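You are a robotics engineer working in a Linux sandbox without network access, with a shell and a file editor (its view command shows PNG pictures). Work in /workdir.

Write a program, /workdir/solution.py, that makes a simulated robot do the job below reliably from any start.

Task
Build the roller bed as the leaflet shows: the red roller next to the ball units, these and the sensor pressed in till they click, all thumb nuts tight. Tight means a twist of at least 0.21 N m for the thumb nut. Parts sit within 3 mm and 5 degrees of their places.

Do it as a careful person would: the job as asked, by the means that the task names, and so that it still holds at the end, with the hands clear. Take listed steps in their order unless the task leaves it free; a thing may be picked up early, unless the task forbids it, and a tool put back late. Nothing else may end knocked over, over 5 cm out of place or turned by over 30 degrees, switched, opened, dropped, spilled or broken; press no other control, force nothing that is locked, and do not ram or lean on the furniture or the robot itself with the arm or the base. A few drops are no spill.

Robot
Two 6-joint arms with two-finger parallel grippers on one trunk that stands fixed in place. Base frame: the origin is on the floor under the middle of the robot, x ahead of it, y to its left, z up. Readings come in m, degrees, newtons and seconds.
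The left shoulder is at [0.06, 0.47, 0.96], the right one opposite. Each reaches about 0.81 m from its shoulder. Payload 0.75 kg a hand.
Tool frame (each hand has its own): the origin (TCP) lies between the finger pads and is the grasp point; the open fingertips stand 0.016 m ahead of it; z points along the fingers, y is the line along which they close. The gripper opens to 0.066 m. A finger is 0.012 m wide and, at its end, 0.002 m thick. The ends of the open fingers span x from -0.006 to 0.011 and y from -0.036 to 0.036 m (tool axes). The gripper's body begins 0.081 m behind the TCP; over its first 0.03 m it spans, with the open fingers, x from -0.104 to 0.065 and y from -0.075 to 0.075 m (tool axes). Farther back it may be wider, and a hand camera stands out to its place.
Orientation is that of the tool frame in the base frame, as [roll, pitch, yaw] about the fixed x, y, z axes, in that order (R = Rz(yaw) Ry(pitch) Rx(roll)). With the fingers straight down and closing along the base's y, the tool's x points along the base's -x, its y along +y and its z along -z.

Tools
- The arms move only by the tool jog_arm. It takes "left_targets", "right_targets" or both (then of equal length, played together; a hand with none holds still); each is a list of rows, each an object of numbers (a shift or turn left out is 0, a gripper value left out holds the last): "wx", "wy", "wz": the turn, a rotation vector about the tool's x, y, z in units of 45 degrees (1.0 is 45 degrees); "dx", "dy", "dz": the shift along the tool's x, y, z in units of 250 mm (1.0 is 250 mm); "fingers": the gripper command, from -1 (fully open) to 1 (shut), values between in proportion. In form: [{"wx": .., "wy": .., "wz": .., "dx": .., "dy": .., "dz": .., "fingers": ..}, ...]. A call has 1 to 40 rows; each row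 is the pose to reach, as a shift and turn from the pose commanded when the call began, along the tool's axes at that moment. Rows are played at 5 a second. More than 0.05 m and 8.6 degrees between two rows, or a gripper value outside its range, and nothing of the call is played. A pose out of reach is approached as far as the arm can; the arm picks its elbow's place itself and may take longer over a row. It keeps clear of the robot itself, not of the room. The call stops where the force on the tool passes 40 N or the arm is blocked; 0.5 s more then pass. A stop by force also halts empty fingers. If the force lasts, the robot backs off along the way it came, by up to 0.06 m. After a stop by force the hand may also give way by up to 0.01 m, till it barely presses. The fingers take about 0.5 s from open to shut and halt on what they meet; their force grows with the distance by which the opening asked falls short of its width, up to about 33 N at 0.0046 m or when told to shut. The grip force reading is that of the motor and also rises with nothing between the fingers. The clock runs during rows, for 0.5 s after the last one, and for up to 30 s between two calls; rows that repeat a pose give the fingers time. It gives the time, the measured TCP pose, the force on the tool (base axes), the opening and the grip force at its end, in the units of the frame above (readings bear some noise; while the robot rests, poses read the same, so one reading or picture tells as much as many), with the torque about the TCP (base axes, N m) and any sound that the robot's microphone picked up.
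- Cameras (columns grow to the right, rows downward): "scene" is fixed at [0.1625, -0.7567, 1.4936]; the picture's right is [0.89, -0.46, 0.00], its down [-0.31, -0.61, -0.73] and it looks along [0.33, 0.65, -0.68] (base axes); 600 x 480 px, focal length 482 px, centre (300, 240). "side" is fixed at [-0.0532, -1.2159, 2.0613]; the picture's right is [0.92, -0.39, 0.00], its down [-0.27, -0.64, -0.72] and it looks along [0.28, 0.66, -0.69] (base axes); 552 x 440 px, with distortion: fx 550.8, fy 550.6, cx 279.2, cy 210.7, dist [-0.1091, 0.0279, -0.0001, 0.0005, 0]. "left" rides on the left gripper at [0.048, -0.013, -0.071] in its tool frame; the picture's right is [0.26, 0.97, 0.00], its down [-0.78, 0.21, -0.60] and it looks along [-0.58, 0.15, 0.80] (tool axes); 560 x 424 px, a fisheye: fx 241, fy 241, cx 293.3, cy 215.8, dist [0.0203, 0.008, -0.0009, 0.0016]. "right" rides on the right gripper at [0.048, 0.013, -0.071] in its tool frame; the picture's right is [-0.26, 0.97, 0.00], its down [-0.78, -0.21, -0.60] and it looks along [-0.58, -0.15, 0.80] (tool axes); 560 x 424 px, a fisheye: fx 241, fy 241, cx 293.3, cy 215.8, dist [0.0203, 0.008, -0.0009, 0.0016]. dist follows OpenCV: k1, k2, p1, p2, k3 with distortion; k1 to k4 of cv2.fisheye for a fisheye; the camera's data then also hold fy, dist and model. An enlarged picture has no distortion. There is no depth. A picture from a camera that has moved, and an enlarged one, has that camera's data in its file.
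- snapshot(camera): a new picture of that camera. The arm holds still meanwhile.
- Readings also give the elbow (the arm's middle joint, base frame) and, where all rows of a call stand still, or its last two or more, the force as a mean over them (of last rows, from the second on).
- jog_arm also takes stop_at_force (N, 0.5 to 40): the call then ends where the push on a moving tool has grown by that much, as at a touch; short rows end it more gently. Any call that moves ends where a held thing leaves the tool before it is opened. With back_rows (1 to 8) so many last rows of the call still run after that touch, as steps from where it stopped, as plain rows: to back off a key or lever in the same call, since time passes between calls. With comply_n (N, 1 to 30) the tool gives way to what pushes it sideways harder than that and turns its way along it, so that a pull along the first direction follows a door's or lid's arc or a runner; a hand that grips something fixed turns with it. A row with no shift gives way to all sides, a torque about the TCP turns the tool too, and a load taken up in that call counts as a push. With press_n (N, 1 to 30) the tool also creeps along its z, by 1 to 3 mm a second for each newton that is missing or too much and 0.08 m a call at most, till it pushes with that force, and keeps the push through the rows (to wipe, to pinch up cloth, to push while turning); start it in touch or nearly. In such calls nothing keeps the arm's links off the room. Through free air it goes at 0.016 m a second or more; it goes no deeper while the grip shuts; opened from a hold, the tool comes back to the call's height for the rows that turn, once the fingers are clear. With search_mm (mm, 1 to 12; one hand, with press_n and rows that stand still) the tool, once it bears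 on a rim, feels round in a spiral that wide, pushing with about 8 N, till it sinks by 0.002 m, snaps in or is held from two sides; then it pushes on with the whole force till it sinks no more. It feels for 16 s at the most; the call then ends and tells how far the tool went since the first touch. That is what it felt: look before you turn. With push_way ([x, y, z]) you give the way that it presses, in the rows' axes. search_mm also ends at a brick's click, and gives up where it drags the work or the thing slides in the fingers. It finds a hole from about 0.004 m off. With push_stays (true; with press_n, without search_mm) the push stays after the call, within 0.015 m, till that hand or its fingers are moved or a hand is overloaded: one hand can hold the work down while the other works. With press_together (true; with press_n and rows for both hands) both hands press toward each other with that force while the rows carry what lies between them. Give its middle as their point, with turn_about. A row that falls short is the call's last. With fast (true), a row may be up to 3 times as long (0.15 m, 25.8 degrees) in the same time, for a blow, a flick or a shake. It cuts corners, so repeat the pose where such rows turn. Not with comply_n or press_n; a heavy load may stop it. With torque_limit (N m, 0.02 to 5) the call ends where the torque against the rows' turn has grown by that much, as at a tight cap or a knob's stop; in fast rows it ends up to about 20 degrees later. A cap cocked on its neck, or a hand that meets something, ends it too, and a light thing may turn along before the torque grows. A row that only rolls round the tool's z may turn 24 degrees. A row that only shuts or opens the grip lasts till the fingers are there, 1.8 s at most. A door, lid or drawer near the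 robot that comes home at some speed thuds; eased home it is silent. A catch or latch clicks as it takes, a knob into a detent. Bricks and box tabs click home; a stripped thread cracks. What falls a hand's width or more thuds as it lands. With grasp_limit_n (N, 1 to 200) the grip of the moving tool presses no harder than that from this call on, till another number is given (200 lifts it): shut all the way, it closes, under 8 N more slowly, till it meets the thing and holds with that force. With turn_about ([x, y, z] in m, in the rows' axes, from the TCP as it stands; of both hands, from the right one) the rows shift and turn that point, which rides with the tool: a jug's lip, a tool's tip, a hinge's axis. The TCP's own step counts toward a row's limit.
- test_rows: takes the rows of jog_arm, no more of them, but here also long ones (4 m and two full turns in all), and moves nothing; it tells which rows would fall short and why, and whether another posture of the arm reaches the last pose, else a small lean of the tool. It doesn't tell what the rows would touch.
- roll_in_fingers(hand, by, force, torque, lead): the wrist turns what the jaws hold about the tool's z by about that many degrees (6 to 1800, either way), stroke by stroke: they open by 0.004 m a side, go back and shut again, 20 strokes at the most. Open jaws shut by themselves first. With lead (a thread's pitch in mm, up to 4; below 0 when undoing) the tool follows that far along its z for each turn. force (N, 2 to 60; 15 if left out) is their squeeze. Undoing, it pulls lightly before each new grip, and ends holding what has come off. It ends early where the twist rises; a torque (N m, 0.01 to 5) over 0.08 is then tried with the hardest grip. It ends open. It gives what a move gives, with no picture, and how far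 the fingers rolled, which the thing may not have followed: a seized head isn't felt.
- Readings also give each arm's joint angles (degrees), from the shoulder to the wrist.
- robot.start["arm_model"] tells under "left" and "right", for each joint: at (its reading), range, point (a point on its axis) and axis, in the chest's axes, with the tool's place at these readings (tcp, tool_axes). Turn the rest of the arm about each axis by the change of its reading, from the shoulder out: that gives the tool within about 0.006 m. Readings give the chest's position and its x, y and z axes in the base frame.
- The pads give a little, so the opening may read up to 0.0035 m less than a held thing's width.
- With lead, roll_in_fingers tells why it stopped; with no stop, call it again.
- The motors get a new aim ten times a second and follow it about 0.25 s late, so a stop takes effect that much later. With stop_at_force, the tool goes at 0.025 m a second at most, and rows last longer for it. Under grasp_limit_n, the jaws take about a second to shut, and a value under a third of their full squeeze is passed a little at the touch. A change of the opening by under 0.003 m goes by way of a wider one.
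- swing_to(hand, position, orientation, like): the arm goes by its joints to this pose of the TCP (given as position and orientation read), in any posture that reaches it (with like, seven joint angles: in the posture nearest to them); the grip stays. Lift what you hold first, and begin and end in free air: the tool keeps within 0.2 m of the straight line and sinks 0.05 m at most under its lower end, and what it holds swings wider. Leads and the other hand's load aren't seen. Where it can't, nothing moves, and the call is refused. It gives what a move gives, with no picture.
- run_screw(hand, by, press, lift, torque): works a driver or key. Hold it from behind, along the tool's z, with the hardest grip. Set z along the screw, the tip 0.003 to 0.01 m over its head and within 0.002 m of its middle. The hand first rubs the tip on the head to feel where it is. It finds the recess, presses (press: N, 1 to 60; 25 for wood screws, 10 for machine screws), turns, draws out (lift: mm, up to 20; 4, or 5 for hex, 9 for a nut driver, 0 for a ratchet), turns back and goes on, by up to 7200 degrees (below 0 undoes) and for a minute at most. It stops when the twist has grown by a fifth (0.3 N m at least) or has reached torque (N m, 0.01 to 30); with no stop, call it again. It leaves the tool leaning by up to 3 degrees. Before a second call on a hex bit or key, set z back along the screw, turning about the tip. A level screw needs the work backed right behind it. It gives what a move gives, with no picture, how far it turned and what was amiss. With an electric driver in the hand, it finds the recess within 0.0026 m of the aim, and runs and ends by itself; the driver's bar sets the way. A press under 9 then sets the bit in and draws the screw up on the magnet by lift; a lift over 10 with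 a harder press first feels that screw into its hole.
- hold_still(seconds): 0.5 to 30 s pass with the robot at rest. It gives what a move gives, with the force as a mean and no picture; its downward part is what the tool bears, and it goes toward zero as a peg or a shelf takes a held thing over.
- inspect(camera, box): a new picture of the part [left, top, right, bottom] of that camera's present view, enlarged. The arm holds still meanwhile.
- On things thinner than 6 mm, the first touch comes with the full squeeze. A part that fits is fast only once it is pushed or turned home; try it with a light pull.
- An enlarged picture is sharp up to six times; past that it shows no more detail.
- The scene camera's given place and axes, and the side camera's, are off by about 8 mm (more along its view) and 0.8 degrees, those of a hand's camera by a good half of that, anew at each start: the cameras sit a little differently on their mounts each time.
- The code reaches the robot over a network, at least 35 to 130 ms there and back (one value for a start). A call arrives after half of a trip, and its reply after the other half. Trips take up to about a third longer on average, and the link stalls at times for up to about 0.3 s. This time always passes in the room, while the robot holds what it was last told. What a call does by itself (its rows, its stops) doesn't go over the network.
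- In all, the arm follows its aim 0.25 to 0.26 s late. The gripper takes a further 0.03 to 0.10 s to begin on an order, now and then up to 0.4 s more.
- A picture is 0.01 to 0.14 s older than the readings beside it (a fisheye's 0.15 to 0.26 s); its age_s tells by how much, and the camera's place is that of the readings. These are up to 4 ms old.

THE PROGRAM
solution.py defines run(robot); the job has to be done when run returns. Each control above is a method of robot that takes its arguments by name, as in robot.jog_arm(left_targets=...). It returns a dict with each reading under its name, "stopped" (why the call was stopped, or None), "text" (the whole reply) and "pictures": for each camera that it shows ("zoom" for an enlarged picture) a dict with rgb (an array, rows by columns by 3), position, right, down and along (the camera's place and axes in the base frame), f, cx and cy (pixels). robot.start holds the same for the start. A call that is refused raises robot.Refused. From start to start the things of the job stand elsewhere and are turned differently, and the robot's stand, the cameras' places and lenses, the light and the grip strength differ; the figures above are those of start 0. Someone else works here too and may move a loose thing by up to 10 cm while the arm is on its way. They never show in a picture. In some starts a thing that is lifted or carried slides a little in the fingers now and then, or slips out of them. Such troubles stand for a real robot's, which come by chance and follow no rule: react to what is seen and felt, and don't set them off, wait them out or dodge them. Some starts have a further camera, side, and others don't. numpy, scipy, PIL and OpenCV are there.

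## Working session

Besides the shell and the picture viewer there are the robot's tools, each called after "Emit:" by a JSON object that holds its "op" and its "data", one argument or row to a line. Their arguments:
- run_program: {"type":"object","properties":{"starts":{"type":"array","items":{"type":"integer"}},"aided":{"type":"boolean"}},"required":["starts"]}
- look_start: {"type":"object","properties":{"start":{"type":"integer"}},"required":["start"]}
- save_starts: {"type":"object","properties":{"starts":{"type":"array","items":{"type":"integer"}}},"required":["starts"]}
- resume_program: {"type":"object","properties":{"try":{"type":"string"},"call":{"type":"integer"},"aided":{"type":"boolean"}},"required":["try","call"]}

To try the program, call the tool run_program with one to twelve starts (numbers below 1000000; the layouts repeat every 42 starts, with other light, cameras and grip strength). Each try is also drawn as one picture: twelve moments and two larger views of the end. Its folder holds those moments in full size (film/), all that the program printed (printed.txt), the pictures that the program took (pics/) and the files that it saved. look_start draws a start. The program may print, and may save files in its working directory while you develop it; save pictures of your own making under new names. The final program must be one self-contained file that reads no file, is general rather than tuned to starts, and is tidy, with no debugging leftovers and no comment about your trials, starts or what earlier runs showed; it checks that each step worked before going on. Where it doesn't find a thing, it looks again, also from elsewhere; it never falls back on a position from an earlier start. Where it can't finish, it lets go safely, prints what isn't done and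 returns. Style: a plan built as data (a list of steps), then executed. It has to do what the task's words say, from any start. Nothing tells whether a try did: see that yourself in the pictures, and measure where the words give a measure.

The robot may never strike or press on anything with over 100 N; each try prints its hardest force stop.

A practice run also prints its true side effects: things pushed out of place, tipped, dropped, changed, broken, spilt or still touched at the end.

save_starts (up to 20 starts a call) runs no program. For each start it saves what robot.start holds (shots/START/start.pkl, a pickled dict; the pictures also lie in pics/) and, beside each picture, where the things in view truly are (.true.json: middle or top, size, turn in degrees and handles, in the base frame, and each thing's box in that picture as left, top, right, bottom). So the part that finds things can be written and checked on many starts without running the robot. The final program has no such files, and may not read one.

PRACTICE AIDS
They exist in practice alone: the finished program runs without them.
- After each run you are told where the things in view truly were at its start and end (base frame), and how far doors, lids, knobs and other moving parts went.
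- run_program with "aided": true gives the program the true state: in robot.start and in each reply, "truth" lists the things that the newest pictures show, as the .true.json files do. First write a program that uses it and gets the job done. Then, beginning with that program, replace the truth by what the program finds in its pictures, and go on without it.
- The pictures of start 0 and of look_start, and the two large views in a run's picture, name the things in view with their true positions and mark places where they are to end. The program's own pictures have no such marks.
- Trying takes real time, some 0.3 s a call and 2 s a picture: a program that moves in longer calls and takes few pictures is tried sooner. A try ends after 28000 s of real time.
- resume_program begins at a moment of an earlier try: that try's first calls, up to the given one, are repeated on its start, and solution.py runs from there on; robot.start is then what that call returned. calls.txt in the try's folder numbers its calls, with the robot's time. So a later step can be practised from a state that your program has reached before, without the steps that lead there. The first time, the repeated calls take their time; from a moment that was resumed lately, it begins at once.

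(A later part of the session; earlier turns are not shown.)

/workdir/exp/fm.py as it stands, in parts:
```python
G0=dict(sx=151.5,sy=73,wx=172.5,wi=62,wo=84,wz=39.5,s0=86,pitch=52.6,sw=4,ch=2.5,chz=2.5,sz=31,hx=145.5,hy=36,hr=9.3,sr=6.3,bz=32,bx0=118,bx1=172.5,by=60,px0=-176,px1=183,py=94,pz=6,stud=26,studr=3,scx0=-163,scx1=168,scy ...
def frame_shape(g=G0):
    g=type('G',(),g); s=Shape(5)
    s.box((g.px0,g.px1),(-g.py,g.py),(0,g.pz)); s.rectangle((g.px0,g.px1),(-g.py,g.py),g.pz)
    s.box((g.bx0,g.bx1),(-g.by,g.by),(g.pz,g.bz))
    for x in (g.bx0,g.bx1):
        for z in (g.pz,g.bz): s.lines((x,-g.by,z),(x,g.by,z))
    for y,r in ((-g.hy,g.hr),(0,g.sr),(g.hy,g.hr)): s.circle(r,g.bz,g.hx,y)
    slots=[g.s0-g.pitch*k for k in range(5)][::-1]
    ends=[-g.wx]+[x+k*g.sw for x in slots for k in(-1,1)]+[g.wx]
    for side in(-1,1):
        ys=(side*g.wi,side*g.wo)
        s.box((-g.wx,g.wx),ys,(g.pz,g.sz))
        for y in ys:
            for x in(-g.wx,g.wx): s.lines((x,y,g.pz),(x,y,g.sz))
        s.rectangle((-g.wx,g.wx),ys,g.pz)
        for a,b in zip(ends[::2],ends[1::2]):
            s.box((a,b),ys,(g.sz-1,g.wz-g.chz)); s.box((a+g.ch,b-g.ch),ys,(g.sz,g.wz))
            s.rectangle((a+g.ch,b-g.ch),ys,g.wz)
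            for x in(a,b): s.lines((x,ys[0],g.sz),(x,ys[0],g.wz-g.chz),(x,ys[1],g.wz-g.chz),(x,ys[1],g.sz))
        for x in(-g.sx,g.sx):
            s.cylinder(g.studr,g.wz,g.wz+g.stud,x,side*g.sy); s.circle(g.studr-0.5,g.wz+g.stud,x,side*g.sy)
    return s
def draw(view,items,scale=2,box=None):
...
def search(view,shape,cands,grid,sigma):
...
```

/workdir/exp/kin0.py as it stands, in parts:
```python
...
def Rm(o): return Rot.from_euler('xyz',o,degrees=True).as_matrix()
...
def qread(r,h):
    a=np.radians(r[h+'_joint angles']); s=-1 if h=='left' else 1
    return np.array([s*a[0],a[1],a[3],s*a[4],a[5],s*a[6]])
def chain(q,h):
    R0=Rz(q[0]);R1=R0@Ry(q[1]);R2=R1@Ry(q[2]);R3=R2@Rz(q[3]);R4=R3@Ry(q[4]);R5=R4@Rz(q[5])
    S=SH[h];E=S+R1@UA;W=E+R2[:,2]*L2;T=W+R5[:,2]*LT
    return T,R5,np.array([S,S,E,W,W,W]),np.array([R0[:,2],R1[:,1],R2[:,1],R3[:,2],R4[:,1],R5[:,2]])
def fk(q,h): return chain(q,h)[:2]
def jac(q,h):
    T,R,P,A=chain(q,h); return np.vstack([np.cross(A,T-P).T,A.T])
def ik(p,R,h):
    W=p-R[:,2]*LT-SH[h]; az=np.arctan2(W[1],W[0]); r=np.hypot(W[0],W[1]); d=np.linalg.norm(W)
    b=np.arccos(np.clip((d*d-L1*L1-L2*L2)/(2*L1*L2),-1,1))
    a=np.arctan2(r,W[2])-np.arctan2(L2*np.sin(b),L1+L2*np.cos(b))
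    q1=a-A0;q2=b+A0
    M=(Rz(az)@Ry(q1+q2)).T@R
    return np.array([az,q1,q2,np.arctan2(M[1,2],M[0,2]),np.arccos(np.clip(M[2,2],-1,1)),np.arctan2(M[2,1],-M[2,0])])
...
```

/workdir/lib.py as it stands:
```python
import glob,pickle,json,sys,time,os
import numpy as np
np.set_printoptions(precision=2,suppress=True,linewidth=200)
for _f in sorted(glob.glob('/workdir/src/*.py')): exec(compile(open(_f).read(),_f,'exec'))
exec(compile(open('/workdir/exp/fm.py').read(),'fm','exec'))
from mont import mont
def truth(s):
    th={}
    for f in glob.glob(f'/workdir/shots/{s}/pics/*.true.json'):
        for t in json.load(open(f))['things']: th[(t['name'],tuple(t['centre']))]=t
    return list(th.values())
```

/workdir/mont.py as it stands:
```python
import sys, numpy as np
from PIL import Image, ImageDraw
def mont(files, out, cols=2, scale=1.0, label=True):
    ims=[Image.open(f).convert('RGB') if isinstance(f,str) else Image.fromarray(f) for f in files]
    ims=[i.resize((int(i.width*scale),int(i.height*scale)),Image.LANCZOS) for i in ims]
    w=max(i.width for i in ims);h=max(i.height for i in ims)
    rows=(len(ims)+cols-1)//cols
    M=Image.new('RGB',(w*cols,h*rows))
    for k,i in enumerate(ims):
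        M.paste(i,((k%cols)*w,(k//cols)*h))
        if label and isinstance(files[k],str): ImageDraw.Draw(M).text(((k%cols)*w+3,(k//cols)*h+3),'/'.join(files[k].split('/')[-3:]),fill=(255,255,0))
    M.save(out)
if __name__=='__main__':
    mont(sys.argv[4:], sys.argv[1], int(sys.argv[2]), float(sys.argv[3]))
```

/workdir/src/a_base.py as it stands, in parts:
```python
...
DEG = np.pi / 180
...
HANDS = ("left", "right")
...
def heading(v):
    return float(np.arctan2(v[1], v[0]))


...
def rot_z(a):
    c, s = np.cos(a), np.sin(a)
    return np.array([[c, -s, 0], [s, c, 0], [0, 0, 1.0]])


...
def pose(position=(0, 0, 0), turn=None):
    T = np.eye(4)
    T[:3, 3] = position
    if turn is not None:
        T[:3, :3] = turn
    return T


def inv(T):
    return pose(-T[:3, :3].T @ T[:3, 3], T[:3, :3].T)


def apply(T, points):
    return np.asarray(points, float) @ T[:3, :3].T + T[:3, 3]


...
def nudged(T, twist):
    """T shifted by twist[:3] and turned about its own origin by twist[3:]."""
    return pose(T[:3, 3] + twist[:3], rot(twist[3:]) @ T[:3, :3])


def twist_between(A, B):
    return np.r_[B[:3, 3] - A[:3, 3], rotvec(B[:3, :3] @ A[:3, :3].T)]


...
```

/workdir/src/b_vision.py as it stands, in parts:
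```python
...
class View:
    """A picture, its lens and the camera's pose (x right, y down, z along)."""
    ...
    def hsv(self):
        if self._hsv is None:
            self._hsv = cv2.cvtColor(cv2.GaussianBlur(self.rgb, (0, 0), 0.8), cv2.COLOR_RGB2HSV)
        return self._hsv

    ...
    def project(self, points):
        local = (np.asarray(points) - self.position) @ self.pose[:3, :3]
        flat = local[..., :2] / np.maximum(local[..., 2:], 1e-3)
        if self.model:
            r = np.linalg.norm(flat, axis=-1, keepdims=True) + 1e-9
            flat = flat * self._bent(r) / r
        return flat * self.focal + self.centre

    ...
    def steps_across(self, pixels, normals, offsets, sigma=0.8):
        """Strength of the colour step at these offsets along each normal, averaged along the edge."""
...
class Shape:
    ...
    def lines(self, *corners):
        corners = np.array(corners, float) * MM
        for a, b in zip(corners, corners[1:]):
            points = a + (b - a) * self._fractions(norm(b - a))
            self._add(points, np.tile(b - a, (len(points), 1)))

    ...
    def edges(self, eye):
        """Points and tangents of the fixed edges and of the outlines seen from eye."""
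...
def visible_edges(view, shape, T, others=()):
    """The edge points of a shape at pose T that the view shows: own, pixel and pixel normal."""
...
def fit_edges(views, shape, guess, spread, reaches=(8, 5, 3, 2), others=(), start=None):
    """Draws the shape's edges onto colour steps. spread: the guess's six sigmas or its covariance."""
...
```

View /workdir/tmp/a.png

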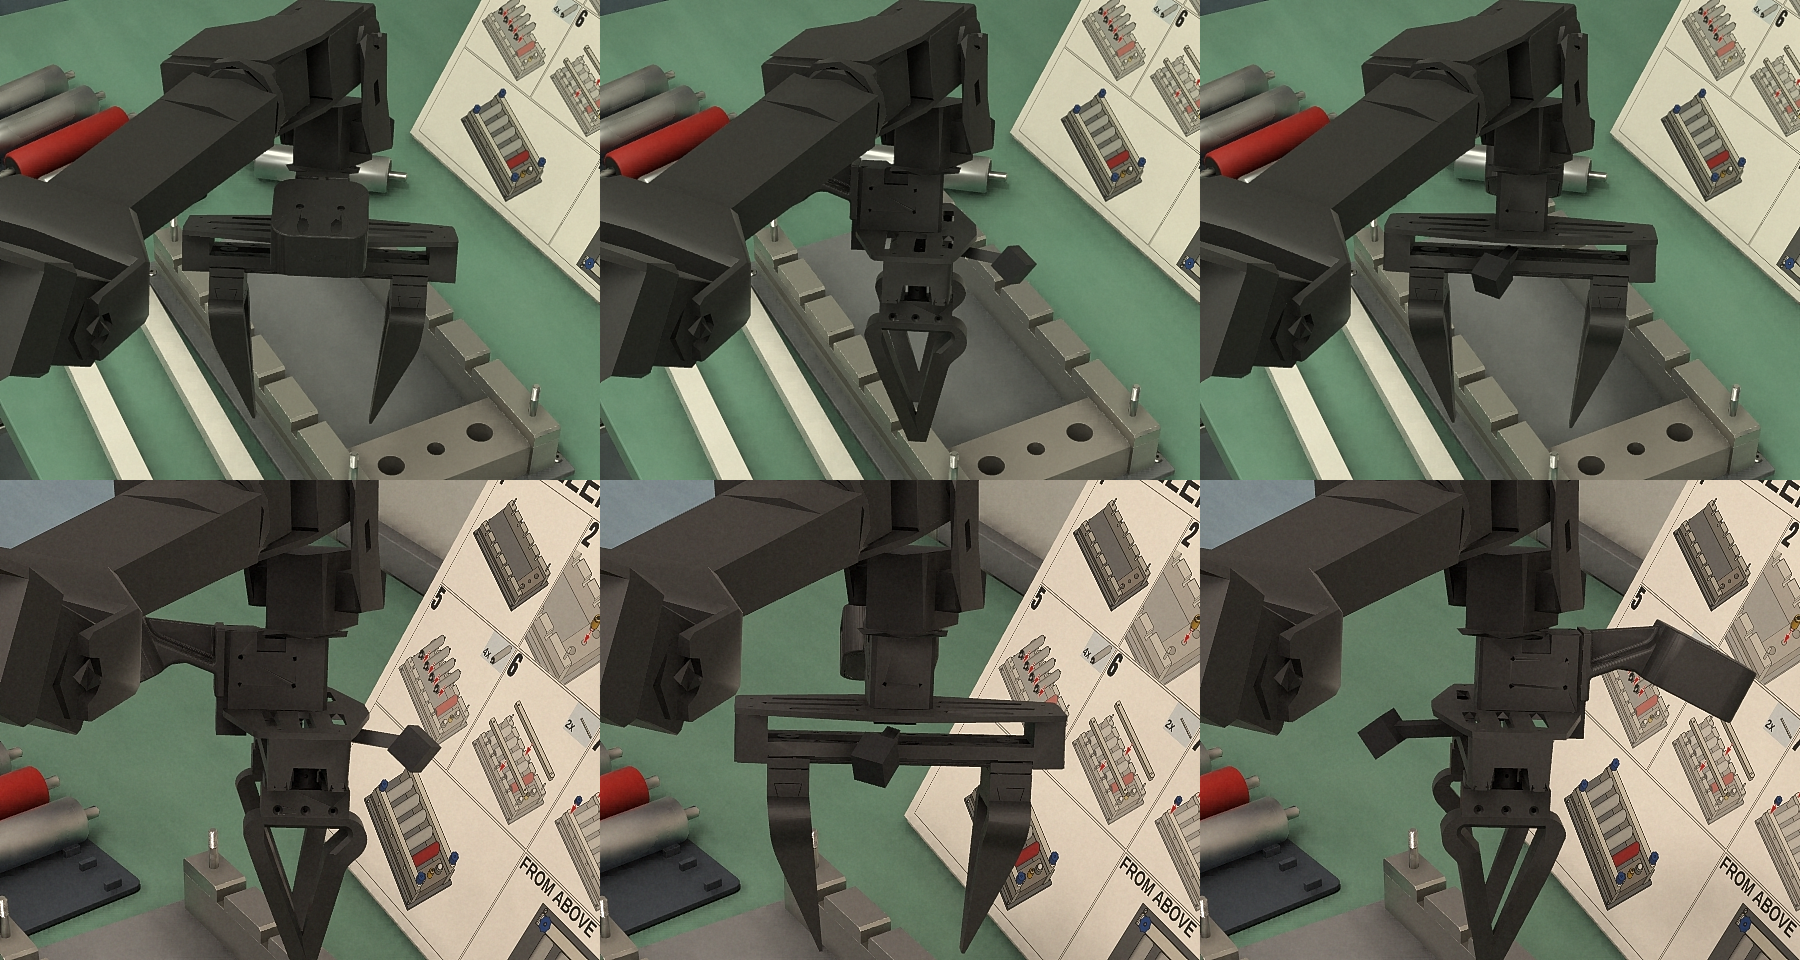

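```bash
cd /workdir; cat > exp/a3.py <<'EOF'
from lib import *
from exp import kin0 as K
F=frame_shape();frames=pickle.load(open('exp/frames.pkl','rb'))
def mk(e):
    v=View(e['pic']); m=(v.hsv[...,2]<52).astype(np.uint8); m=cv2.morphologyEx(m,cv2.MORPH_OPEN,np.ones((3,3)))
    n,l,st,_=cv2.connectedComponentsWithStats(m); m=np.isin(l,[i for i in range(1,n) if st[i,4]>3000]).astype(np.uint8)
    v.usable&=1-cv2.dilate(m,np.ones((9,9))); return v
if __name__=='__main__':
  out={}
  for s in (0,2,12):
    log=pickle.load(open(f'runs/005_start{s}/log.pkl','rb'));T0=frames[s];T0=pose((*T0[:2,3],0.74),rot_z(heading(T0[:,0])))
    for h in HANDS:
      rec=[]
      for i,e in enumerate(log):
        if e.get('kind')=='pic' and e['tag']=='cal' and e['c']==h:
            v=mk(e)
            grid=np.array([(x,y,z) for x in np.arange(-0.04,0.041,0.004) for y in np.arange(-0.04,0.041,0.004) for z in(-0.01,0,0.01,0.02)])
            c=search(v,F,[T0@pose((0,0,0),rot_z(a*DEG)) for a in np.arange(-6,7,2)],grid,3.0)
            f=max([fit_edges([v],F,T,[.02,.02,.02,.07,.07,.07],(12,8,6,4,3,2,2)) for _,T in c[:2]],key=lambda f:f.score)
            C=T0@inv(f.pose)@v.pose; tw=twist_between(v.pose,C)
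            if s==0: print(h,i,'%.2f %d'%(f.score,f.count),tw[:3]*1000,tw[3:]/DEG,K.qread(e['state'],h)/DEG)
            rec.append((i,C,f.score))
      out[s,h]=(T0,rec); print(s,h,np.array([r[2] for r in rec]))
  pickle.dump(out,open('exp/cal.pkl','wb'))
EOF
time ./py exp/a3.py
```

```text
left 58 0.57 650 [ 5.18  2.83 -3.19] [ 0.21 -0.08  0.41] [-40.6  42.6  57.4  -3.9  74.8  16. ]
left 60 0.54 521 [ 26.97   1.57 -10.12] [-0.6   1.89 -1.37] [-35.2  42.6  59.   -1.3  68.9  23.1]
left 62 0.54 695 [-0.29  1.81 -0.21] [0.6  0.5  0.21] [-43.6  50.2  47.5 -18.1  57.3  14.8]
left 64 0.50 867 [-5.28  2.   -7.95] [ 0.19 -2.01  0.23] [-45.4  34.1  68.4  -7.8  52.6  -2.8]
left 66 0.54 680 [ 1.39 -1.8  -1.25] [0.3  0.69 0.02] [-39.6  45.4  61.7 -12.9  45.6  -2.4]
left 69 0.54 679 [ 2.17  5.74 -3.11] [ 0.54  0.81 -0.16] [-36.7  37.8  77.3 -30.8  42.4  68.5]
left 71 0.55 624 [-0.6  -1.24 -2.42] [ 0.91 -0.02  0.92] [-45.   34.4  73.5  10.8  36.7  12.3]
left 74 0.66 411 [  9.68 -12.68   3.68] [0.4  0.83 1.27] [-45.   44.1  55.9  25.8  58.2 -77.7]
left 77 0.57 927 [ -0.52   1.36 -11.49] [-0.41 -0.83 -0.52] [-37.9  23.1  89.1 -14.7  33.7  11.2]
left 79 0.56 721 [-0.08 -3.68 -7.51] [-0.42 -2.06  0.38] [-39.3  38.5  66.4   6.9  57.2 -33. ]
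left 82 0.53 724 [  0.37   0.59 -12.22] [-0.31 -1.77  0.01] [-39.4  22.1  86.4   7.1  46.9  -2.6]
left 84 0.60 836 [ 2.22 -4.97  4.67] [-0.42  0.35  0.83] [-54.5  42.   54.   28.   61.2 -52. ]
0 left [0.57 0.54 0.54 0.5  0.54 0.54 0.55 0.66 0.57 0.56 0.53 0.6 ]
right 4 0.55 759 [ 11.59 -10.11   0.86] [ 0.09  1.82 -2.49] [ 46.4  34.5  63.7 -16.8  63.6  58.4]
right 7 0.54 682 [10.93 -8.94 -0.11] [-0.01  2.96 -1.97] [ 42.9  33.5  78.6   8.   47.3 -43.1]
right 9 0.58 647 [ 12.52 -10.15  -4.87] [ 1.16  2.59 -1.06] [ 32.2  33.   82.3  20.1  27.6 -15.7]
right 11 0.59 518 [ 13.59 -15.05  -5.92] [ 1.51  2.04 -1.49] [35.7 26.9 82.1 -6.4 35.4 17.9]
right 13 0.61 744 [  8.8  -10.7   -7.63] [ 0.98  0.93 -2.33] [32.  26.8 80.6 -6.9 53.6 -1.3]
right 16 0.45 857 [ 4.85 -5.37 -7.38] [-0.03 -0.04 -2.36] [47.2 25.7 87.3 -5.4 31.1 30.8]
right 18 0.48 811 [10.83 -6.46 -1.11] [-0.52  2.01 -2.22] [40.6 45.3 50.3  4.2 64.4 18.1]
right 20 0.56 470 [  1.99  -7.55 -12.11] [-0.26 -1.94 -3.15] [ 31.7  30.5  80.5 -12.   58.9  36.1]
right 22 0.40 473 [ 10.49   0.38 -15.11] [-1.84 -1.14 -4.78] [ 43.9  28.1  89.2 -11.4  48.2  19.7]
right 24 0.67 857 [  9.28 -10.24  -3.73] [ 0.09  1.55 -2.18] [ 35.4  39.1  49.8   1.3  90.3 -57.3]
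right 28 0.58 465 [  8.86 -12.47  -4.44] [ 0.36  0.98 -2.23] [ 35.2  46.2  56.2 -10.   61.4  43.1]
right 30 0.63 88 [ 9.52 -1.54 -8.56] [-1.34 -0.52 -4.13] [ 35.1  32.   76.4 -38.7  48.8  72.5]
right 32 0.54 750 [10.77 -5.39  0.33] [-0.65  1.89 -2.51] [45.2 41.3 54.3 -3.8 66.7 32.2]
right 34 0.58 473 [ 14.48 -13.49 -12.03] [ 1.65  1.06 -1.6 ] [ 31.9  19.6  96.5 -14.7  25.8  28.2]
right 36 0.50 750 [ 7.68 -6.09 -7.12] [ 0.82  1.56 -2.16] [ 30.2   7.5 106.4   5.4  37.2 -30.9]
right 41 0.74 435 [  0.98 -11.99  -8.96] [ 0.77 -0.11 -2.78] [ 31.8  18.2  92.2  -5.6  51.3 167. ]
right 43 0.68 736 [ 9.83 -5.1  -4.8 ] [-0.44  2.24 -2.13] [ 32.6  34.8  67.1   9.3  55.3 140.6]
right 45 0.67 551 [12.33 -3.71 -4.82] [-1.07  2.89 -1.78] [ 37.4  47.1  44.9  13.5  74.2 152.7]
right 47 0.63 510 [ 3.88 -4.8  -6.35] [-0.05  1.37 -2.6 ] [ 27.7  10.4 102.7  13.8  45.4 133.7]
right 49 0.69 535 [10.2  -0.74 -5.11] [-2.09  2.25 -1.87] [ 37.9  49.4  48.    8.3  68.3 136.6]
right 52 0.63 321 [ 0.83 44.68 -4.86] [-14.1  -0.2  -1.9] [ 27.6  29.5  73.1   2.7  72.2 126.1]
right 54 0.70 315 [ 1.74 -8.27 -4.25] [-0.52 -0.72 -2.59] [ 44.6  46.5  51.7  -0.5  80.5 167.5]
0 right [0.55 0.54 0.58 0.59 0.61 0.45 0.48 0.56 0.4  0.67 0.58 0.63 0.54 0.58 0.5  0.74 0.68 0.67 0.63 0.69 0.63 0.7 ]
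2 left [0.61 0.63 0.52 0.58 0.56 0.55 0.56 0.63 0.59 0.66 0.54 0.7 ]
2 right [0.61 0.61 0.61 0.68 0.63 0.59 0.64 0.6  0.49 0.69 0.54 0.45 0.66 0.65 0.62 0.64 0.78 0.57 0.72 0.62 0.71 0.66]
12 left [0.64 0.68 0.59 0.64 0.63 0.47 0.57 0.55 0.5  0.56 0.63 0.69]
12 right [0.52 0.56 0.58 0.7  0.59 0.49 0.55 0.65 0.53 0.49 0.51 0.48 0.69 0.58 0.59 0.61 0.69 0.68 0.6  0.64 0.63 0.68]
real	1m37.814s
user	1m26.658s
sys	0m7.700s
```

```bash
cd /workdir; cat > exp/geo.py <<'EOF'
from lib import *
def refine(make,g,keys,items,iters=4,reach=3,prior=2.0,pose_sig=(.02,)*3+(.1,)*3):
    """items: list of [views,T,others]; joint refinement of geometry and poses"""
    g=dict(g)
    for it in range(iters):
        S=make(g);Sk=[make({**g,k:g[k]+1e-4}) for k in keys];n=len(keys)
        H=np.eye(n)/prior**2;b=np.zeros(n);sc=[]
        for item in items:
            views,T,others=item
            f=fit_edges(views,S,T,pose_sig,(reach,2),others);T=item[1]=f.pose;sc.append(f.score)
            A=np.zeros((n+6,n+6));A[:6,:6]=np.diag(np.array(pose_sig)**-2.);r=np.zeros(n+6)
            for v in views:
                eye=apply(inv(T),v.position);al=S.edges(eye)[0]
                own,px,nr=visible_edges(v,S,T,others)
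                if not len(own): continue
                from scipy.spatial import cKDTree
                idx=cKDTree(al).query(own)[1]
                off=np.arange(-reach-1,reach+2);gg=v.steps_across(px,nr,off);be,he,af=gg[:,:-2],gg[:,1:-1],gg[:,2:]
                pk=(he>=be)&(he>af);pl=off[1:-1]+pk*.5*(af-be)/np.maximum(2*he-be-af,1e-3);w=pk*np.clip(he-4,0,None)/(he+12)*np.exp(-.5*(pl/(reach*.6))**2)
                j=w.argmax(1);aim=pl[np.arange(len(j)),j];w=w.max(1);w=w/(w+.25)/(1+(aim/2)**2)
                P=apply(T,own);sl=np.stack([((v.project(P+1e-5*e)-px)*nr).sum(1)/1e-5 for e in np.eye(3)],1)
                cols=[]
                for s2 in Sk:
                    e2=s2.edges(eye)[0]
                    cols.append((((e2-al)[idx]@T[:3,:3].T)*sl).sum(1)/1e-4 if len(e2)==len(al) else np.zeros(len(idx)))
                J=np.c_[sl,np.cross(P-T[:3,3],sl),np.array(cols).T];A+=(J.T*w)@J;r+=(J.T*w)@aim
            Ai=np.linalg.inv(A[:6,:6]);H+=A[6:,6:]-A[6:,:6]@Ai@A[:6,6:];b+=r[6:]-A[6:,:6]@Ai@r[:6]
        d=np.linalg.solve(H,b)
        for k,x in zip(keys,d): g[k]+=x
        print(it,'score %.3f'%np.mean(sc),'max step %.2f'%abs(d).max())
    sd=np.sqrt(np.diag(np.linalg.inv(H)));print(' '.join('%s=%.2f(%.2f)'%(k,g[k],s) for k,s in zip(keys,sd)));return g
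EOF
cat > tmp/t.py <<'EOF'
from exp.geo import *
from exp.a3 import mk
cal=pickle.load(open('exp/cal.pkl','rb'));frames=pickle.load(open('exp/frames.pkl','rb'));F=frame_shape()
items=[];zz=[]
for s in (0,2,12):
    log=pickle.load(open(f'runs/005_start{s}/log.pkl','rb'))
    vs=[View(e['pic']) for e in log if e.get('tag')=='fz']
    items.append([vs,fit_edges(vs,F,frames[s],[.01]*3+[.02]*3,(12,8,5,3)).pose,()]);zz.append(items[-1])
    for h in HANDS:
        T0,rec=cal[s,h]
        for k,(i,C,sc) in enumerate(rec):
            if sc<0.55: continue
            if log[i+1].get('tag')=='calz':
                vs=[mk(log[i]),mk(log[i+1])]
                for v in vs: v.pose=C
                items.append([vs,T0,()]);zz.append([vs[1:],items[-1]])
            elif k%3==0:
                v=mk(log[i]);v.pose=C;items.append([[v],T0,()])
print(len(items))
g=refine(frame_shape,G0,[k for k in G0 if k not in('sx','scx0','scx1','scy')],items,6,4)
F=frame_shape(g)
mont([draw(zz[1][0][1],[(F,zz[1][1])],1.5),draw(zz[2][0][0],[(F,zz[2][1][1])],1.5)] if len(zz[1])==3 else [draw(zz[0][0][2],[(F,zz[0][1])],1.5),draw(zz[1][0][0],[(F,zz[1][1][1])],1.5)],'tmp/a.png',2)
EOF
time ./py tmp/t.py
```

```text
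43
0 score 0.595 max step 1.67
1 score 0.642 max step 1.02
2 score 0.666 max step 0.71
3 score 0.686 max step 0.52
4 score 0.699 max step 0.43
5 score 0.707 max step 0.67
sy=72.69(0.03) wx=171.56(0.04) wi=61.86(0.02) wo=84.02(0.03) wz=41.55(1.08) s0=85.39(0.04) pitch=52.64(0.01) sw=4.77(0.02) ch=1.34(0.02) chz=1.90(0.04) sz=31.00(2.00) hx=142.02(0.04) hy=36.39(0.04) hr=9.28(0.03) sr=6.13(0.03) bz=30.73(1.08) bx0=113.66(0.04) bx1=170.39(0.05) by=59.98(2.00) px0=-179.16(0.08) px1=182.15(0.06) py=95.78(0.04) pz=3.96(1.08) stud=26.98(0.04) studr=2.61(0.02)
real	0m26.581s
user	0m19.642s
sys	0m0.729s
```

View /workdir/tmp/a.png

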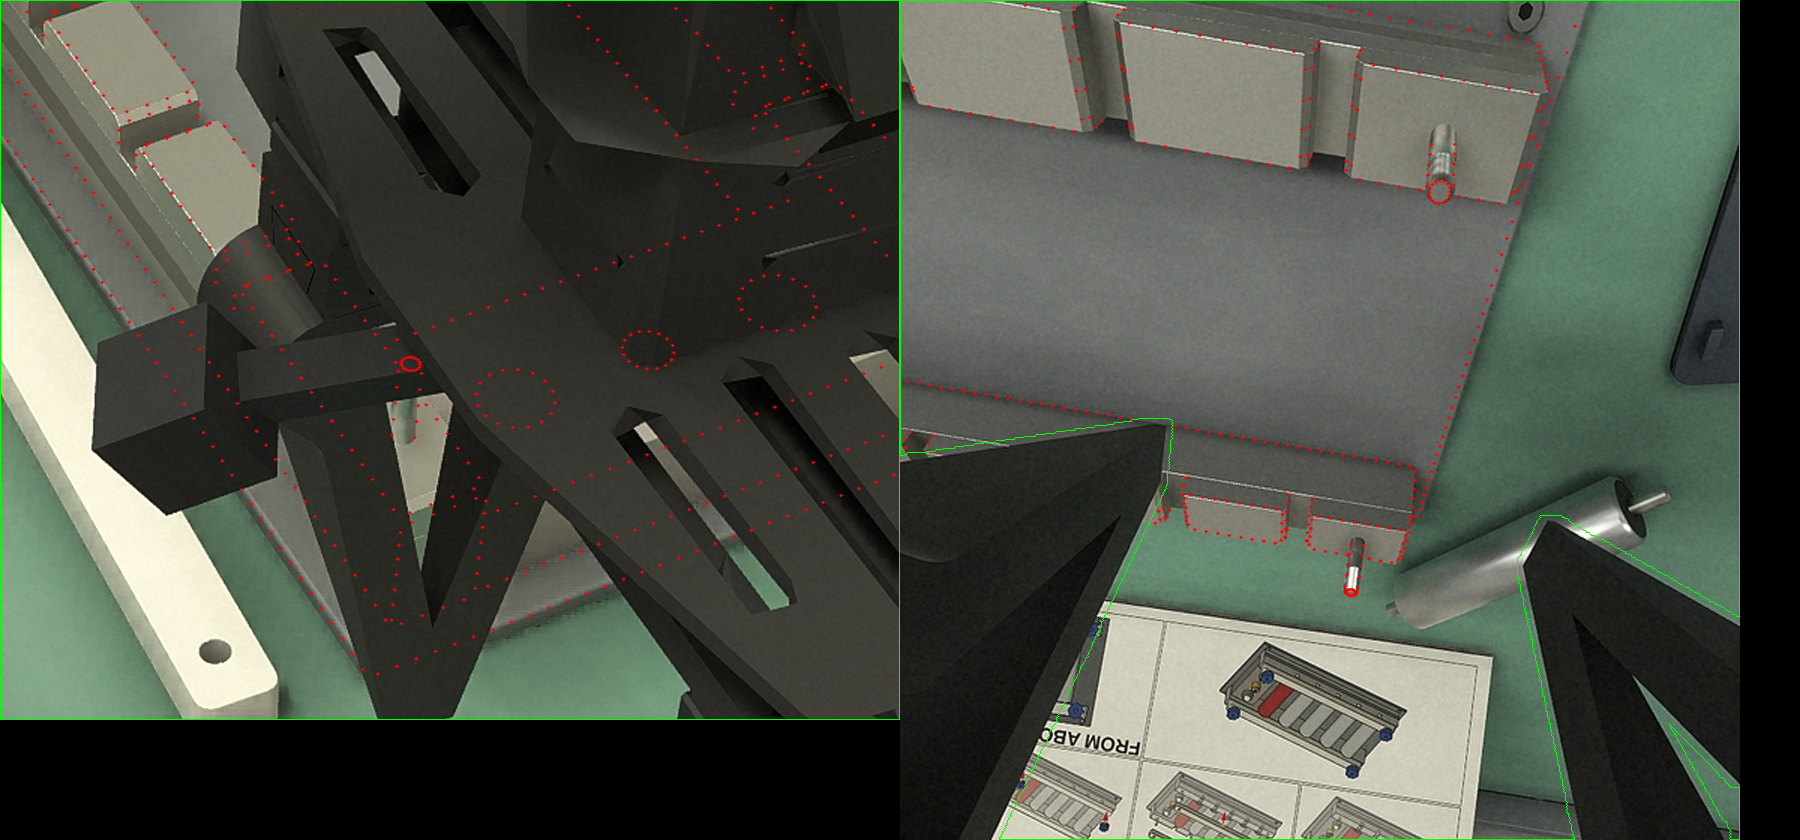

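```bash
cd /workdir; python3 - <<'EOF'
s=open('exp/fm.py').read()
s=s.replace(s.split('\n')[0],"G0=dict(sx=151.5,sy=72.7,wx=171.5,wi=61.8,wo=83.8,wz=45,s0=85.4,pitch=52.6,sw=4,ch=2.4,chz=2.4,sz=35,hx=141.5,hy=36.4,hr=9.3,sr=6.1,bz=33,bx0=113,bx1=170,by=60,px0=-181,px1=182,py=96,pz=6,stud=27,studr=2.7)")
s=s.replace("        for y in ys:\n","        for x in slots:\n            for y in ys: s.lines((x-g.sw,y,g.sz),(x+g.sw,y,g.sz))\n            for k in(-1,1): s.lines((x+k*g.sw,ys[0],g.sz),(x+k*g.sw,ys[1],g.sz))\n        for y in ys:\n")
open('exp/fm.py','w').write(s)
s=open('tmp/t.py').read()
s=s.replace("vs=[View(e['pic']) for e in log if e.get('tag')=='fz']","vs=[mk(e) for e in log if e.get('tag')=='fz']").replace("items,6,4)","items,10,3);pickle.dump((g,items),open('tmp/g.pkl','wb'))")
s=s[:s.index('mont(')]+"mont([draw(zz[0][0][1],[(F,zz[0][1])],2.5,(100,60,450,380)),draw(zz[2][0][0],[(F,zz[2][1][1])],2.5,(60,0,420,320))],'tmp/a.png',2)"
open('tmp/t.py','w').write(s)
EOF
./py tmp/t.py
```

```text
43
0 score 0.623 max step 0.57
1 score 0.691 max step 0.26
2 score 0.703 max step 0.16
3 score 0.705 max step 0.12
4 score 0.711 max step 0.13
5 score 0.711 max step 0.15
6 score 0.710 max step 0.12
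7 score 0.714 max step 0.04
8 score 0.714 max step 0.02
9 score 0.714 max step 0.02
sy=72.49(0.03) wx=171.42(0.04) wi=61.74(0.02) wo=83.85(0.03) wz=44.96(0.95) s0=85.04(0.04) pitch=52.56(0.01) sw=4.67(0.02) ch=1.50(0.02) chz=1.81(0.03) sz=33.62(0.95) hx=141.58(0.04) hy=36.34(0.04) hr=9.27(0.03) sr=6.14(0.03) bz=34.02(0.95) bx0=113.28(0.04) bx1=169.86(0.05) by=59.97(2.00) px0=-181.10(0.06) px1=181.97(0.06) py=95.78(0.03) pz=5.69(0.95) stud=27.39(0.04) studr=2.56(0.02)
```

View /workdir/tmp/a.png

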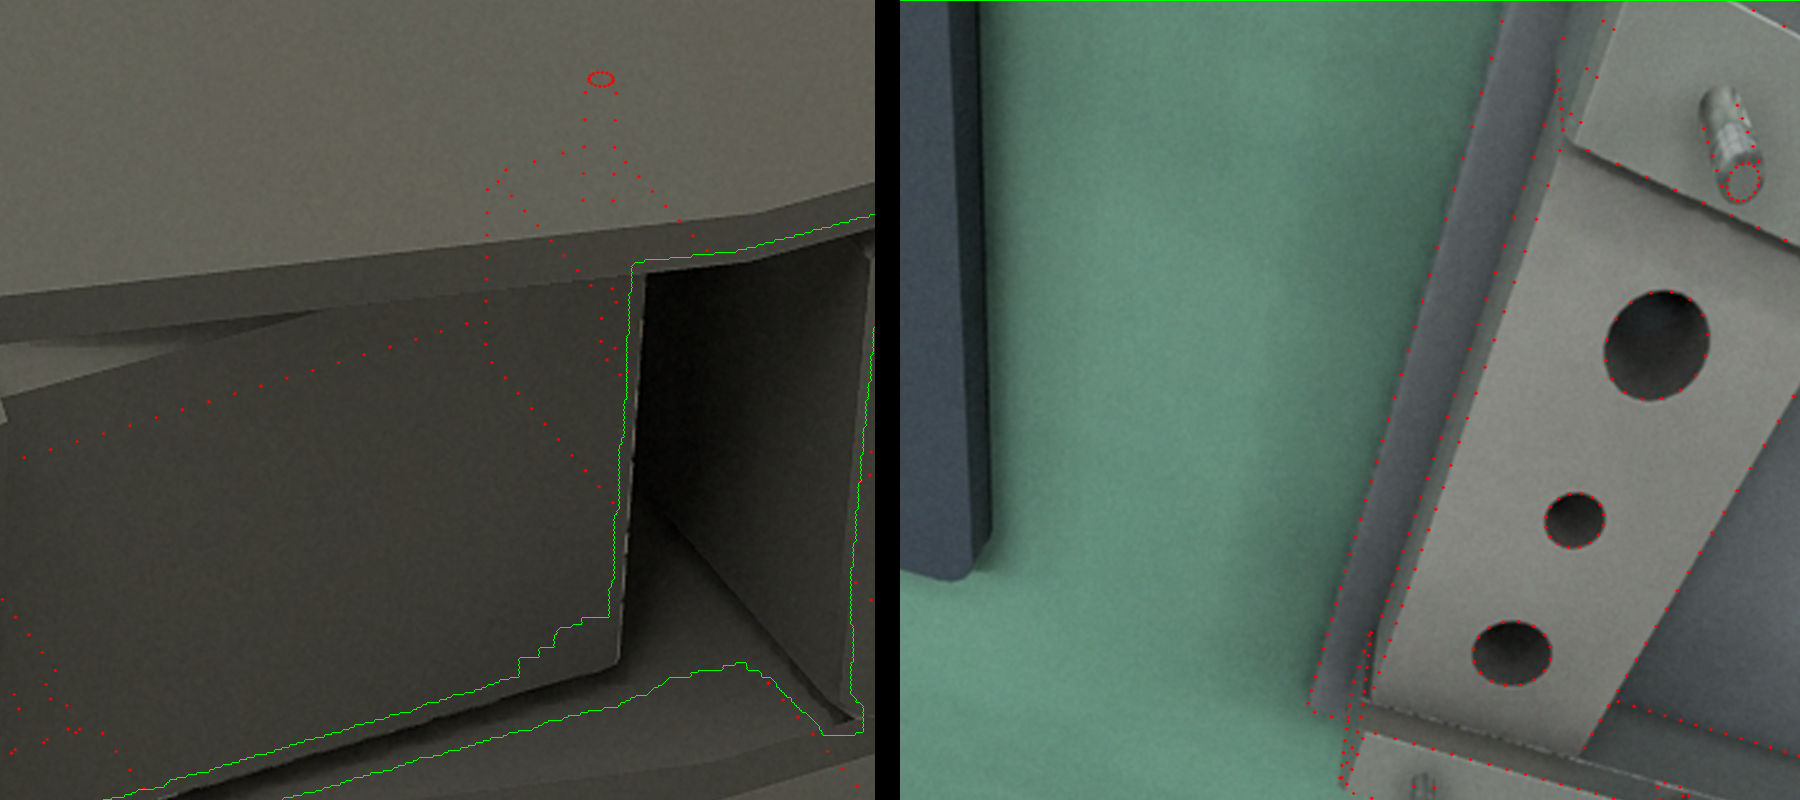

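```bash
cd /workdir; python3 - <<'EOF'
s=open('exp/fm.py').read()
s=s.replace(s.split('\n')[0],"G0=dict(sx=150,sy=72,wx=170,wi=61,wo=83,wz=45,s0=84,pitch=52,sw=4.5,ch=1.7,chz=1.8,sz=34,hx=140,hy=36,hr=9.2,sr=6.1,bz=34,bx0=112,bx1=168,by=61,px0=-180,px1=180,py=95,pz=6,stud=27,studr=2.7)")
open('exp/fm.py','w').write(s)
EOF
cat > exp/a4.py <<'EOF'
from lib import *
from exp import kin0 as K
from exp.a3 import mk
cal=pickle.load(open('exp/cal.pkl','rb'));F=frame_shape();out={}
for s in (0,2,12):
    log=pickle.load(open(f'runs/005_start{s}/log.pkl','rb'))
    for h in HANDS:
        T0,rec=cal[s,h];L=[]
        for i,C,sc in rec:
            v=mk(log[i]);nom=v.pose;v.pose=C
            f=fit_edges([v],F,T0,[.02]*3+[.1]*3,(10,8,6,5,4,3,2,2,2))
            C=T0@inv(f.pose)@C
            st=log[i]['state'];q=K.qread(st,h)
            prev=[e for e in log[:i] if e.get('h')==h and e['tag'] in('cal','swing')]
            dq=q-K.qread(prev[-2]['r'],h)
            tool=pose(st[h+'_position'],K.Rm(st[h+'_orientation']))
            L.append(dict(i=i,C=C,info=f.information,score=f.score,n=f.count,q=q,dq=dq,nom=nom,tool=tool,qc=K.ik(*prev[-1]['cmd'],h),w=np.r_[st[h+'_wrist_force'],st[h+'_torque']]))
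        out[s,h]=(T0,L);print(s,h,np.array([l['score'] for l in L]))
        M=np.array([twist_between(np.eye(4),inv(l['tool'])@l['nom']) for l in L]);print('  mount',M.mean(0)*1000,M.std(0)*1000)
        M=np.array([twist_between(np.eye(4),inv(l['tool'])@pose(*K.fk(l['q'],h))) for l in L]);print('  fk',M.mean(0)*1000,M.std(0)*1000)
pickle.dump(out,open('exp/cal2.pkl','wb'))
EOF
./py exp/a4.py
cat > exp/a5.py <<'EOF'
from lib import *
from exp import kin0 as K
from scipy.optimize import least_squares
cal=pickle.load(open('exp/cal2.pkl','rb'))
def grav(q,h):
    T,R,P,A=K.chain(q,h);ms=[(0.8,P[1]+0.7*(P[2]-P[1]),2),(0.75,P[2]+0.6*(P[3]-P[2]),3),(0.75,T+R@np.array([-0.012,0,-0.11]),6)]
    tau=np.zeros(6)
    for m,c,n in ms: tau[:n]+=(np.cross(c-P[:n],[0,0,-9.81*m])*A[:n]).sum(1)
    return tau
def qfine(l,h,M):
    T=l['nom']@inv(M);q=l['q'].copy()
    for _ in range(2):
        J=K.jac(q,h);e=twist_between(pose(*K.fk(q,h)),T);W=np.diag([1/1.5e-4]*3+[1/3e-4]*3)
        q=q+np.linalg.lstsq(np.vstack([W@J,np.eye(6)/5e-4]),np.r_[W@e,(l['q']-q)/5e-4],rcond=None)[0]
    return q
if __name__=='__main__':
  for (s,h),(T0,L) in cal.items():
    L=[l for l in L if l['score']>0.66 and l['n']>300]
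    M=inv(L[0]['tool'])@L[0]['nom']
    for l in L: l['qf']=qfine(l,h,M);l['g']=grav(l['q'],h)
    def pred(x,l):
        q=l['qf']+x[:6]-x[16:22]*np.clip(l['dq']/0.03,-1,1)+x[22:28]*l['g']
        return inv(pose(x[12:15],rot_z(x[15])))@pose(*K.fk(q,h))@nudged(M,x[6:12])
    sig=np.r_[[.03]*6,[.004]*3,[.008]*3,.02,.02,.002,.02,[.02]*6,[.003]*3,[.03]*3]
    def res(x):
        r=[]
        for l in L:
            tw=twist_between(T0,pred(x,l)@inv(l['C'])@T0)
            Cv=np.linalg.inv(l['info']+np.eye(6))+np.diag([4e-4]*3+[2e-3]*3)**2
            r.append(np.linalg.cholesky(np.linalg.inv(Cv)).T@tw)
        return np.r_[np.concatenate(r),x/sig]
    r=least_squares(res,np.zeros(28),loss='soft_l1',x_scale=sig);x=r.x
    E=np.array([twist_between(pred(x,l),l['C']) for l in L])
    print(s,h,len(L),'off',x[:6]/DEG,'cam',x[6:9]*1000,x[9:12]/DEG,'\n   back',x[16:22]/DEG,'flex',x[22:28]/DEG,'rms',E[:,:3].std(0)*1000,E[:,3:].std(0)/DEG)
    if h=='right' and s==0:
        for l,e in zip(L,E): print('     ',e[:3]*1000,e[3:]/DEG,l['dq']/DEG,(l['q']-l['qc'])/DEG)
EOF
./py exp/a5.py
```

```text
0 left [0.73 0.5  0.7  0.73 0.73 0.65 0.68 0.7  0.73 0.75 0.65 0.73]
  mount [  48.59  -13.07  -71.3  -542.49 -417.89 1263.85] [0.21 0.39 0.2  0.63 0.84 0.6 ]
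  fk [ 0.15 -0.02  0.02  0.27  1.03  0.9 ] [0.2  0.26 0.3  0.55 0.71 0.95]
0 right [0.7  0.71 0.73 0.69 0.66 0.67 0.7  0.69 0.5  0.7  0.81 0.64 0.67 0.7  0.6  0.81 0.71 0.72 0.69 0.81 0.62 0.8 ]
  mount [  47.92   12.99  -70.28 -447.63 -581.96 1759.34] [0.58 0.37 0.17 0.94 1.89 0.85]
  fk [ 0.08 -0.03 -0.01 -0.03  0.91 -0.48] [0.31 0.34 0.26 0.84 0.74 0.88]
2 left [0.78 0.7  0.66 0.75 0.73 0.73 0.73 0.74 0.74 0.79 0.71 0.76]
  mount [  48.02  -13.74  -71.08 -545.29 -418.51 1263.52] [0.46 0.2  0.19 0.68 0.73 0.57]
  fk [-0.07  0.06 -0.22 -0.22  0.27  0.86] [0.24 0.3  0.23 0.75 0.88 0.98]
2 right [0.74 0.7  0.7  0.69 0.75 0.66 0.67 0.73 0.65 0.76 0.71 0.53 0.73 0.82 0.73 0.67 0.8  0.63 0.67 0.7  0.71 0.56]
  mount [  47.93   13.02  -70.23 -448.59 -582.06 1758.08] [0.74 0.66 0.23 0.77 1.02 0.49]
  fk [-0.02  0.   -0.1  -0.1   0.74 -0.83] [0.2  0.22 0.28 0.69 0.8  0.84]
12 left [0.73 0.75 0.68 0.78 0.73 0.62 0.73 0.77 0.7  0.73 0.82 0.71]
  mount [  48.54  -12.07  -71.2  -543.62 -418.2  1263.63] [0.18 0.16 0.11 0.74 0.6  0.47]
  fk [ 0.02 -0.04 -0.12 -0.04  0.32  0.52] [0.18 0.23 0.21 0.8  0.86 0.67]
12 right [0.67 0.64 0.69 0.67 0.64 0.55 0.68 0.66 0.65 0.67 0.69 0.57 0.73 0.71 0.67 0.67 0.74 0.69 0.59 0.68 0.7  0.82]
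  mount [  48.02   12.41  -70.59 -448.3  -582.11 1758.94] [0.64 0.61 0.21 0.81 0.89 0.58]
  fk [ 0.13  0.03 -0.1  -0.28  0.74 -1.  ] [0.29 0.31 0.25 1.   0.78 0.93]
0 left 9 off [-0.53 -0.32  0.17  1.55  0.61 -2.28] cam [ 3.63 -4.44 -4.82] [-0.28  0.46 -0.07] 
   back [-0.    0.01  0.03  0.02  0.03  0.01] flex [ 0.    0.02  0.01 -0.01  0.07 -0.08] rms [0.59 0.47 0.5 ] [0.09 0.15 0.06]
0 right 17 off [-0.61  0.38 -0.46  0.49  1.92  1.59] cam [ 0.45 -3.55  0.69] [-0.25 -0.27  0.12] 
   back [ 0.    0.02 -0.   -0.01  0.01  0.01] flex [-0.   -0.01 -0.04 -0.12 -0.23  0.54] rms [0.87 0.35 0.47] [0.1  0.21 0.07]
      [ 0.44 -0.38  0.7 ] [ 0.1   0.16 -0.02] [ 46.4  44.6 -38.6 -17.  -25.4  58.6] [-0.01  0.34  1.08  0.61  0.15 -0.38]
      [ 0.51 -0.26  0.33] [0.16 0.1  0.13] [  -3.5   -1.    14.9   24.8  -16.3 -101.5] [ 0.09  2.09  0.02 -0.2   0.45  0.07]
      [-0.43 -0.23 -0.83] [ 0.06 -0.18  0.09] [-10.7  -0.5   3.7  12.1 -19.7  27.4] [ 0.04  1.69  0.14  0.13  0.41 -0.11]
      [-0.94 -0.47 -0.88] [ 0.09 -0.25  0.03] [  3.5  -6.1  -0.2 -26.5   7.8  33.6] [-0.05  1.85  0.67  0.29 -0.13 -0.3 ]
      [ 0.7  -0.11 -0.29] [-0.06  0.14  0.08] [ -3.7  -0.1  -1.5  -0.5  18.2 -19.2] [-0.05  1.76  0.99  0.14 -0.18  0.15]
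      [ 0.07 -0.62  0.35] [0.19 0.03 0.08] [ 15.2  -1.1   6.7   1.5 -22.5  32.1] [-0.06  2.03 -0.04  0.05  0.48 -0.42]
      [0.51 0.07 0.3 ] [-0.02  0.15 -0.  ] [ -6.6  19.6 -37.    9.6  33.3 -12.7] [-0.04  0.2   1.53 -0.23 -0.49  0.08]
      [ 0.71 -0.5   0.45] [-0.06  0.19  0.08] [ -8.9 -14.8  30.2 -16.2  -5.5  18. ] [ 0.07  2.17 -0.54  0.63  0.58 -0.43]
      [ 1.17 -0.03  0.2 ] [0.01 0.13 0.03] [ -8.5  11.  -39.4  12.7  42.1 -77. ] [ 0.22  0.47  0.79 -0.26 -0.04  0.29]
      [0.59 0.23 0.36] [-0.06  0.27 -0.09] [ -0.2   7.1   6.4 -11.3 -28.9 100.4] [ 0.01  0.36  0.29  0.46  0.19 -0.44]
      [ 0.73 -0.69  0.77] [0.17 0.2  0.05] [ 10.1   9.3 -22.1  34.9  17.9 -40.3] [-0.01  0.37  1.26 -0.15 -0.47  0.12]
      [ 0.04 -0.31 -0.21] [ 0.15  0.05 -0.08] [-13.3 -21.7  42.2 -10.9 -40.9  -4. ] [-0.14  2.13 -0.12  0.92  0.51 -0.64]
      [0.6  0.29 0.24] [-0.07  0.17 -0.06] [  1.6  10.7 -14.2 -11.   14.1 197.9] [-0.03  0.32  0.8   0.04 -0.05 -0.35]
      [ 1.69 -0.77 -0.37] [ 0.12  0.39 -0.06] [  0.8  16.6 -25.1  14.9   4.  -26.4] [-0.06  0.25  1.24 -0.01 -0.21  0.06]
      [3.13 0.16 0.46] [-0.1   0.7  -0.06] [  4.8  12.3 -22.2   4.2  18.9  12.1] [-0.09  0.77  0.41 -0.29  0.16 -0.42]
      [0.26 0.43 0.43] [-0.1   0.09 -0.01] [ -9.7 -36.7  57.8   0.3 -28.8 -19. ] [-0.17  1.66 -0.32  0.08  0.62 -0.37]
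      [ 1.4  -0.13  0.27] [ 0.11  0.37 -0.05] [ 10.2  39.  -54.7  -5.5  22.9   2.9] [-0.03  0.86  0.09 -0.08  0.4   0.09]
2 left 12 off [-0.76 -0.02  0.79  3.82  0.29  0.47] cam [ 1.9  -3.04  2.49] [-0.55 -0.05  0.05] 
   back [ 0.01  0.03  0.03  0.02 -0.01  0.02] flex [ 0.    0.01 -0.02 -0.43 -0.06  0.46] rms [0.62 0.33 0.55] [0.04 0.14 0.07]
2 right 17 off [ 0.23  0.86 -0.59  0.36  1.72 -2.65] cam [ 2.52 -1.27 -1.05] [-0.13 -0.39 -0.08] 
   back [-0.01  0.03  0.03  0.01  0.01 -0.03] flex [ 0.   -0.06 -0.03 -0.34 -0.24  0.06] rms [0.76 1.82 1.14] [0.42 0.23 0.12]
12 left 11 off [ 0.17  0.23  0.03  1.42 -0.96 -1.17] cam [-4.6  -2.64  2.81] [ 0.1  -0.08 -0.04] 
   back [ 0.01 -0.    0.01 -0.04  0.   -0.01] flex [-0.    0.01 -0.08 -0.02  0.13  0.07] rms [0.38 0.36 0.47] [0.09 0.14 0.04]
12 right 14 off [ 0.37 -0.    0.4   0.27 -1.53  3.47] cam [-0.32 -1.52 -5.19] [ 0.28 -0.42  0.13] 
   back [-0.01  0.02 -0.   -0.01 -0.03  0.01] flex [-0.   -0.   -0.18 -0.18 -0.56  0.09] rms [1.67 1.05 0.73] [0.29 0.42 0.07]
```

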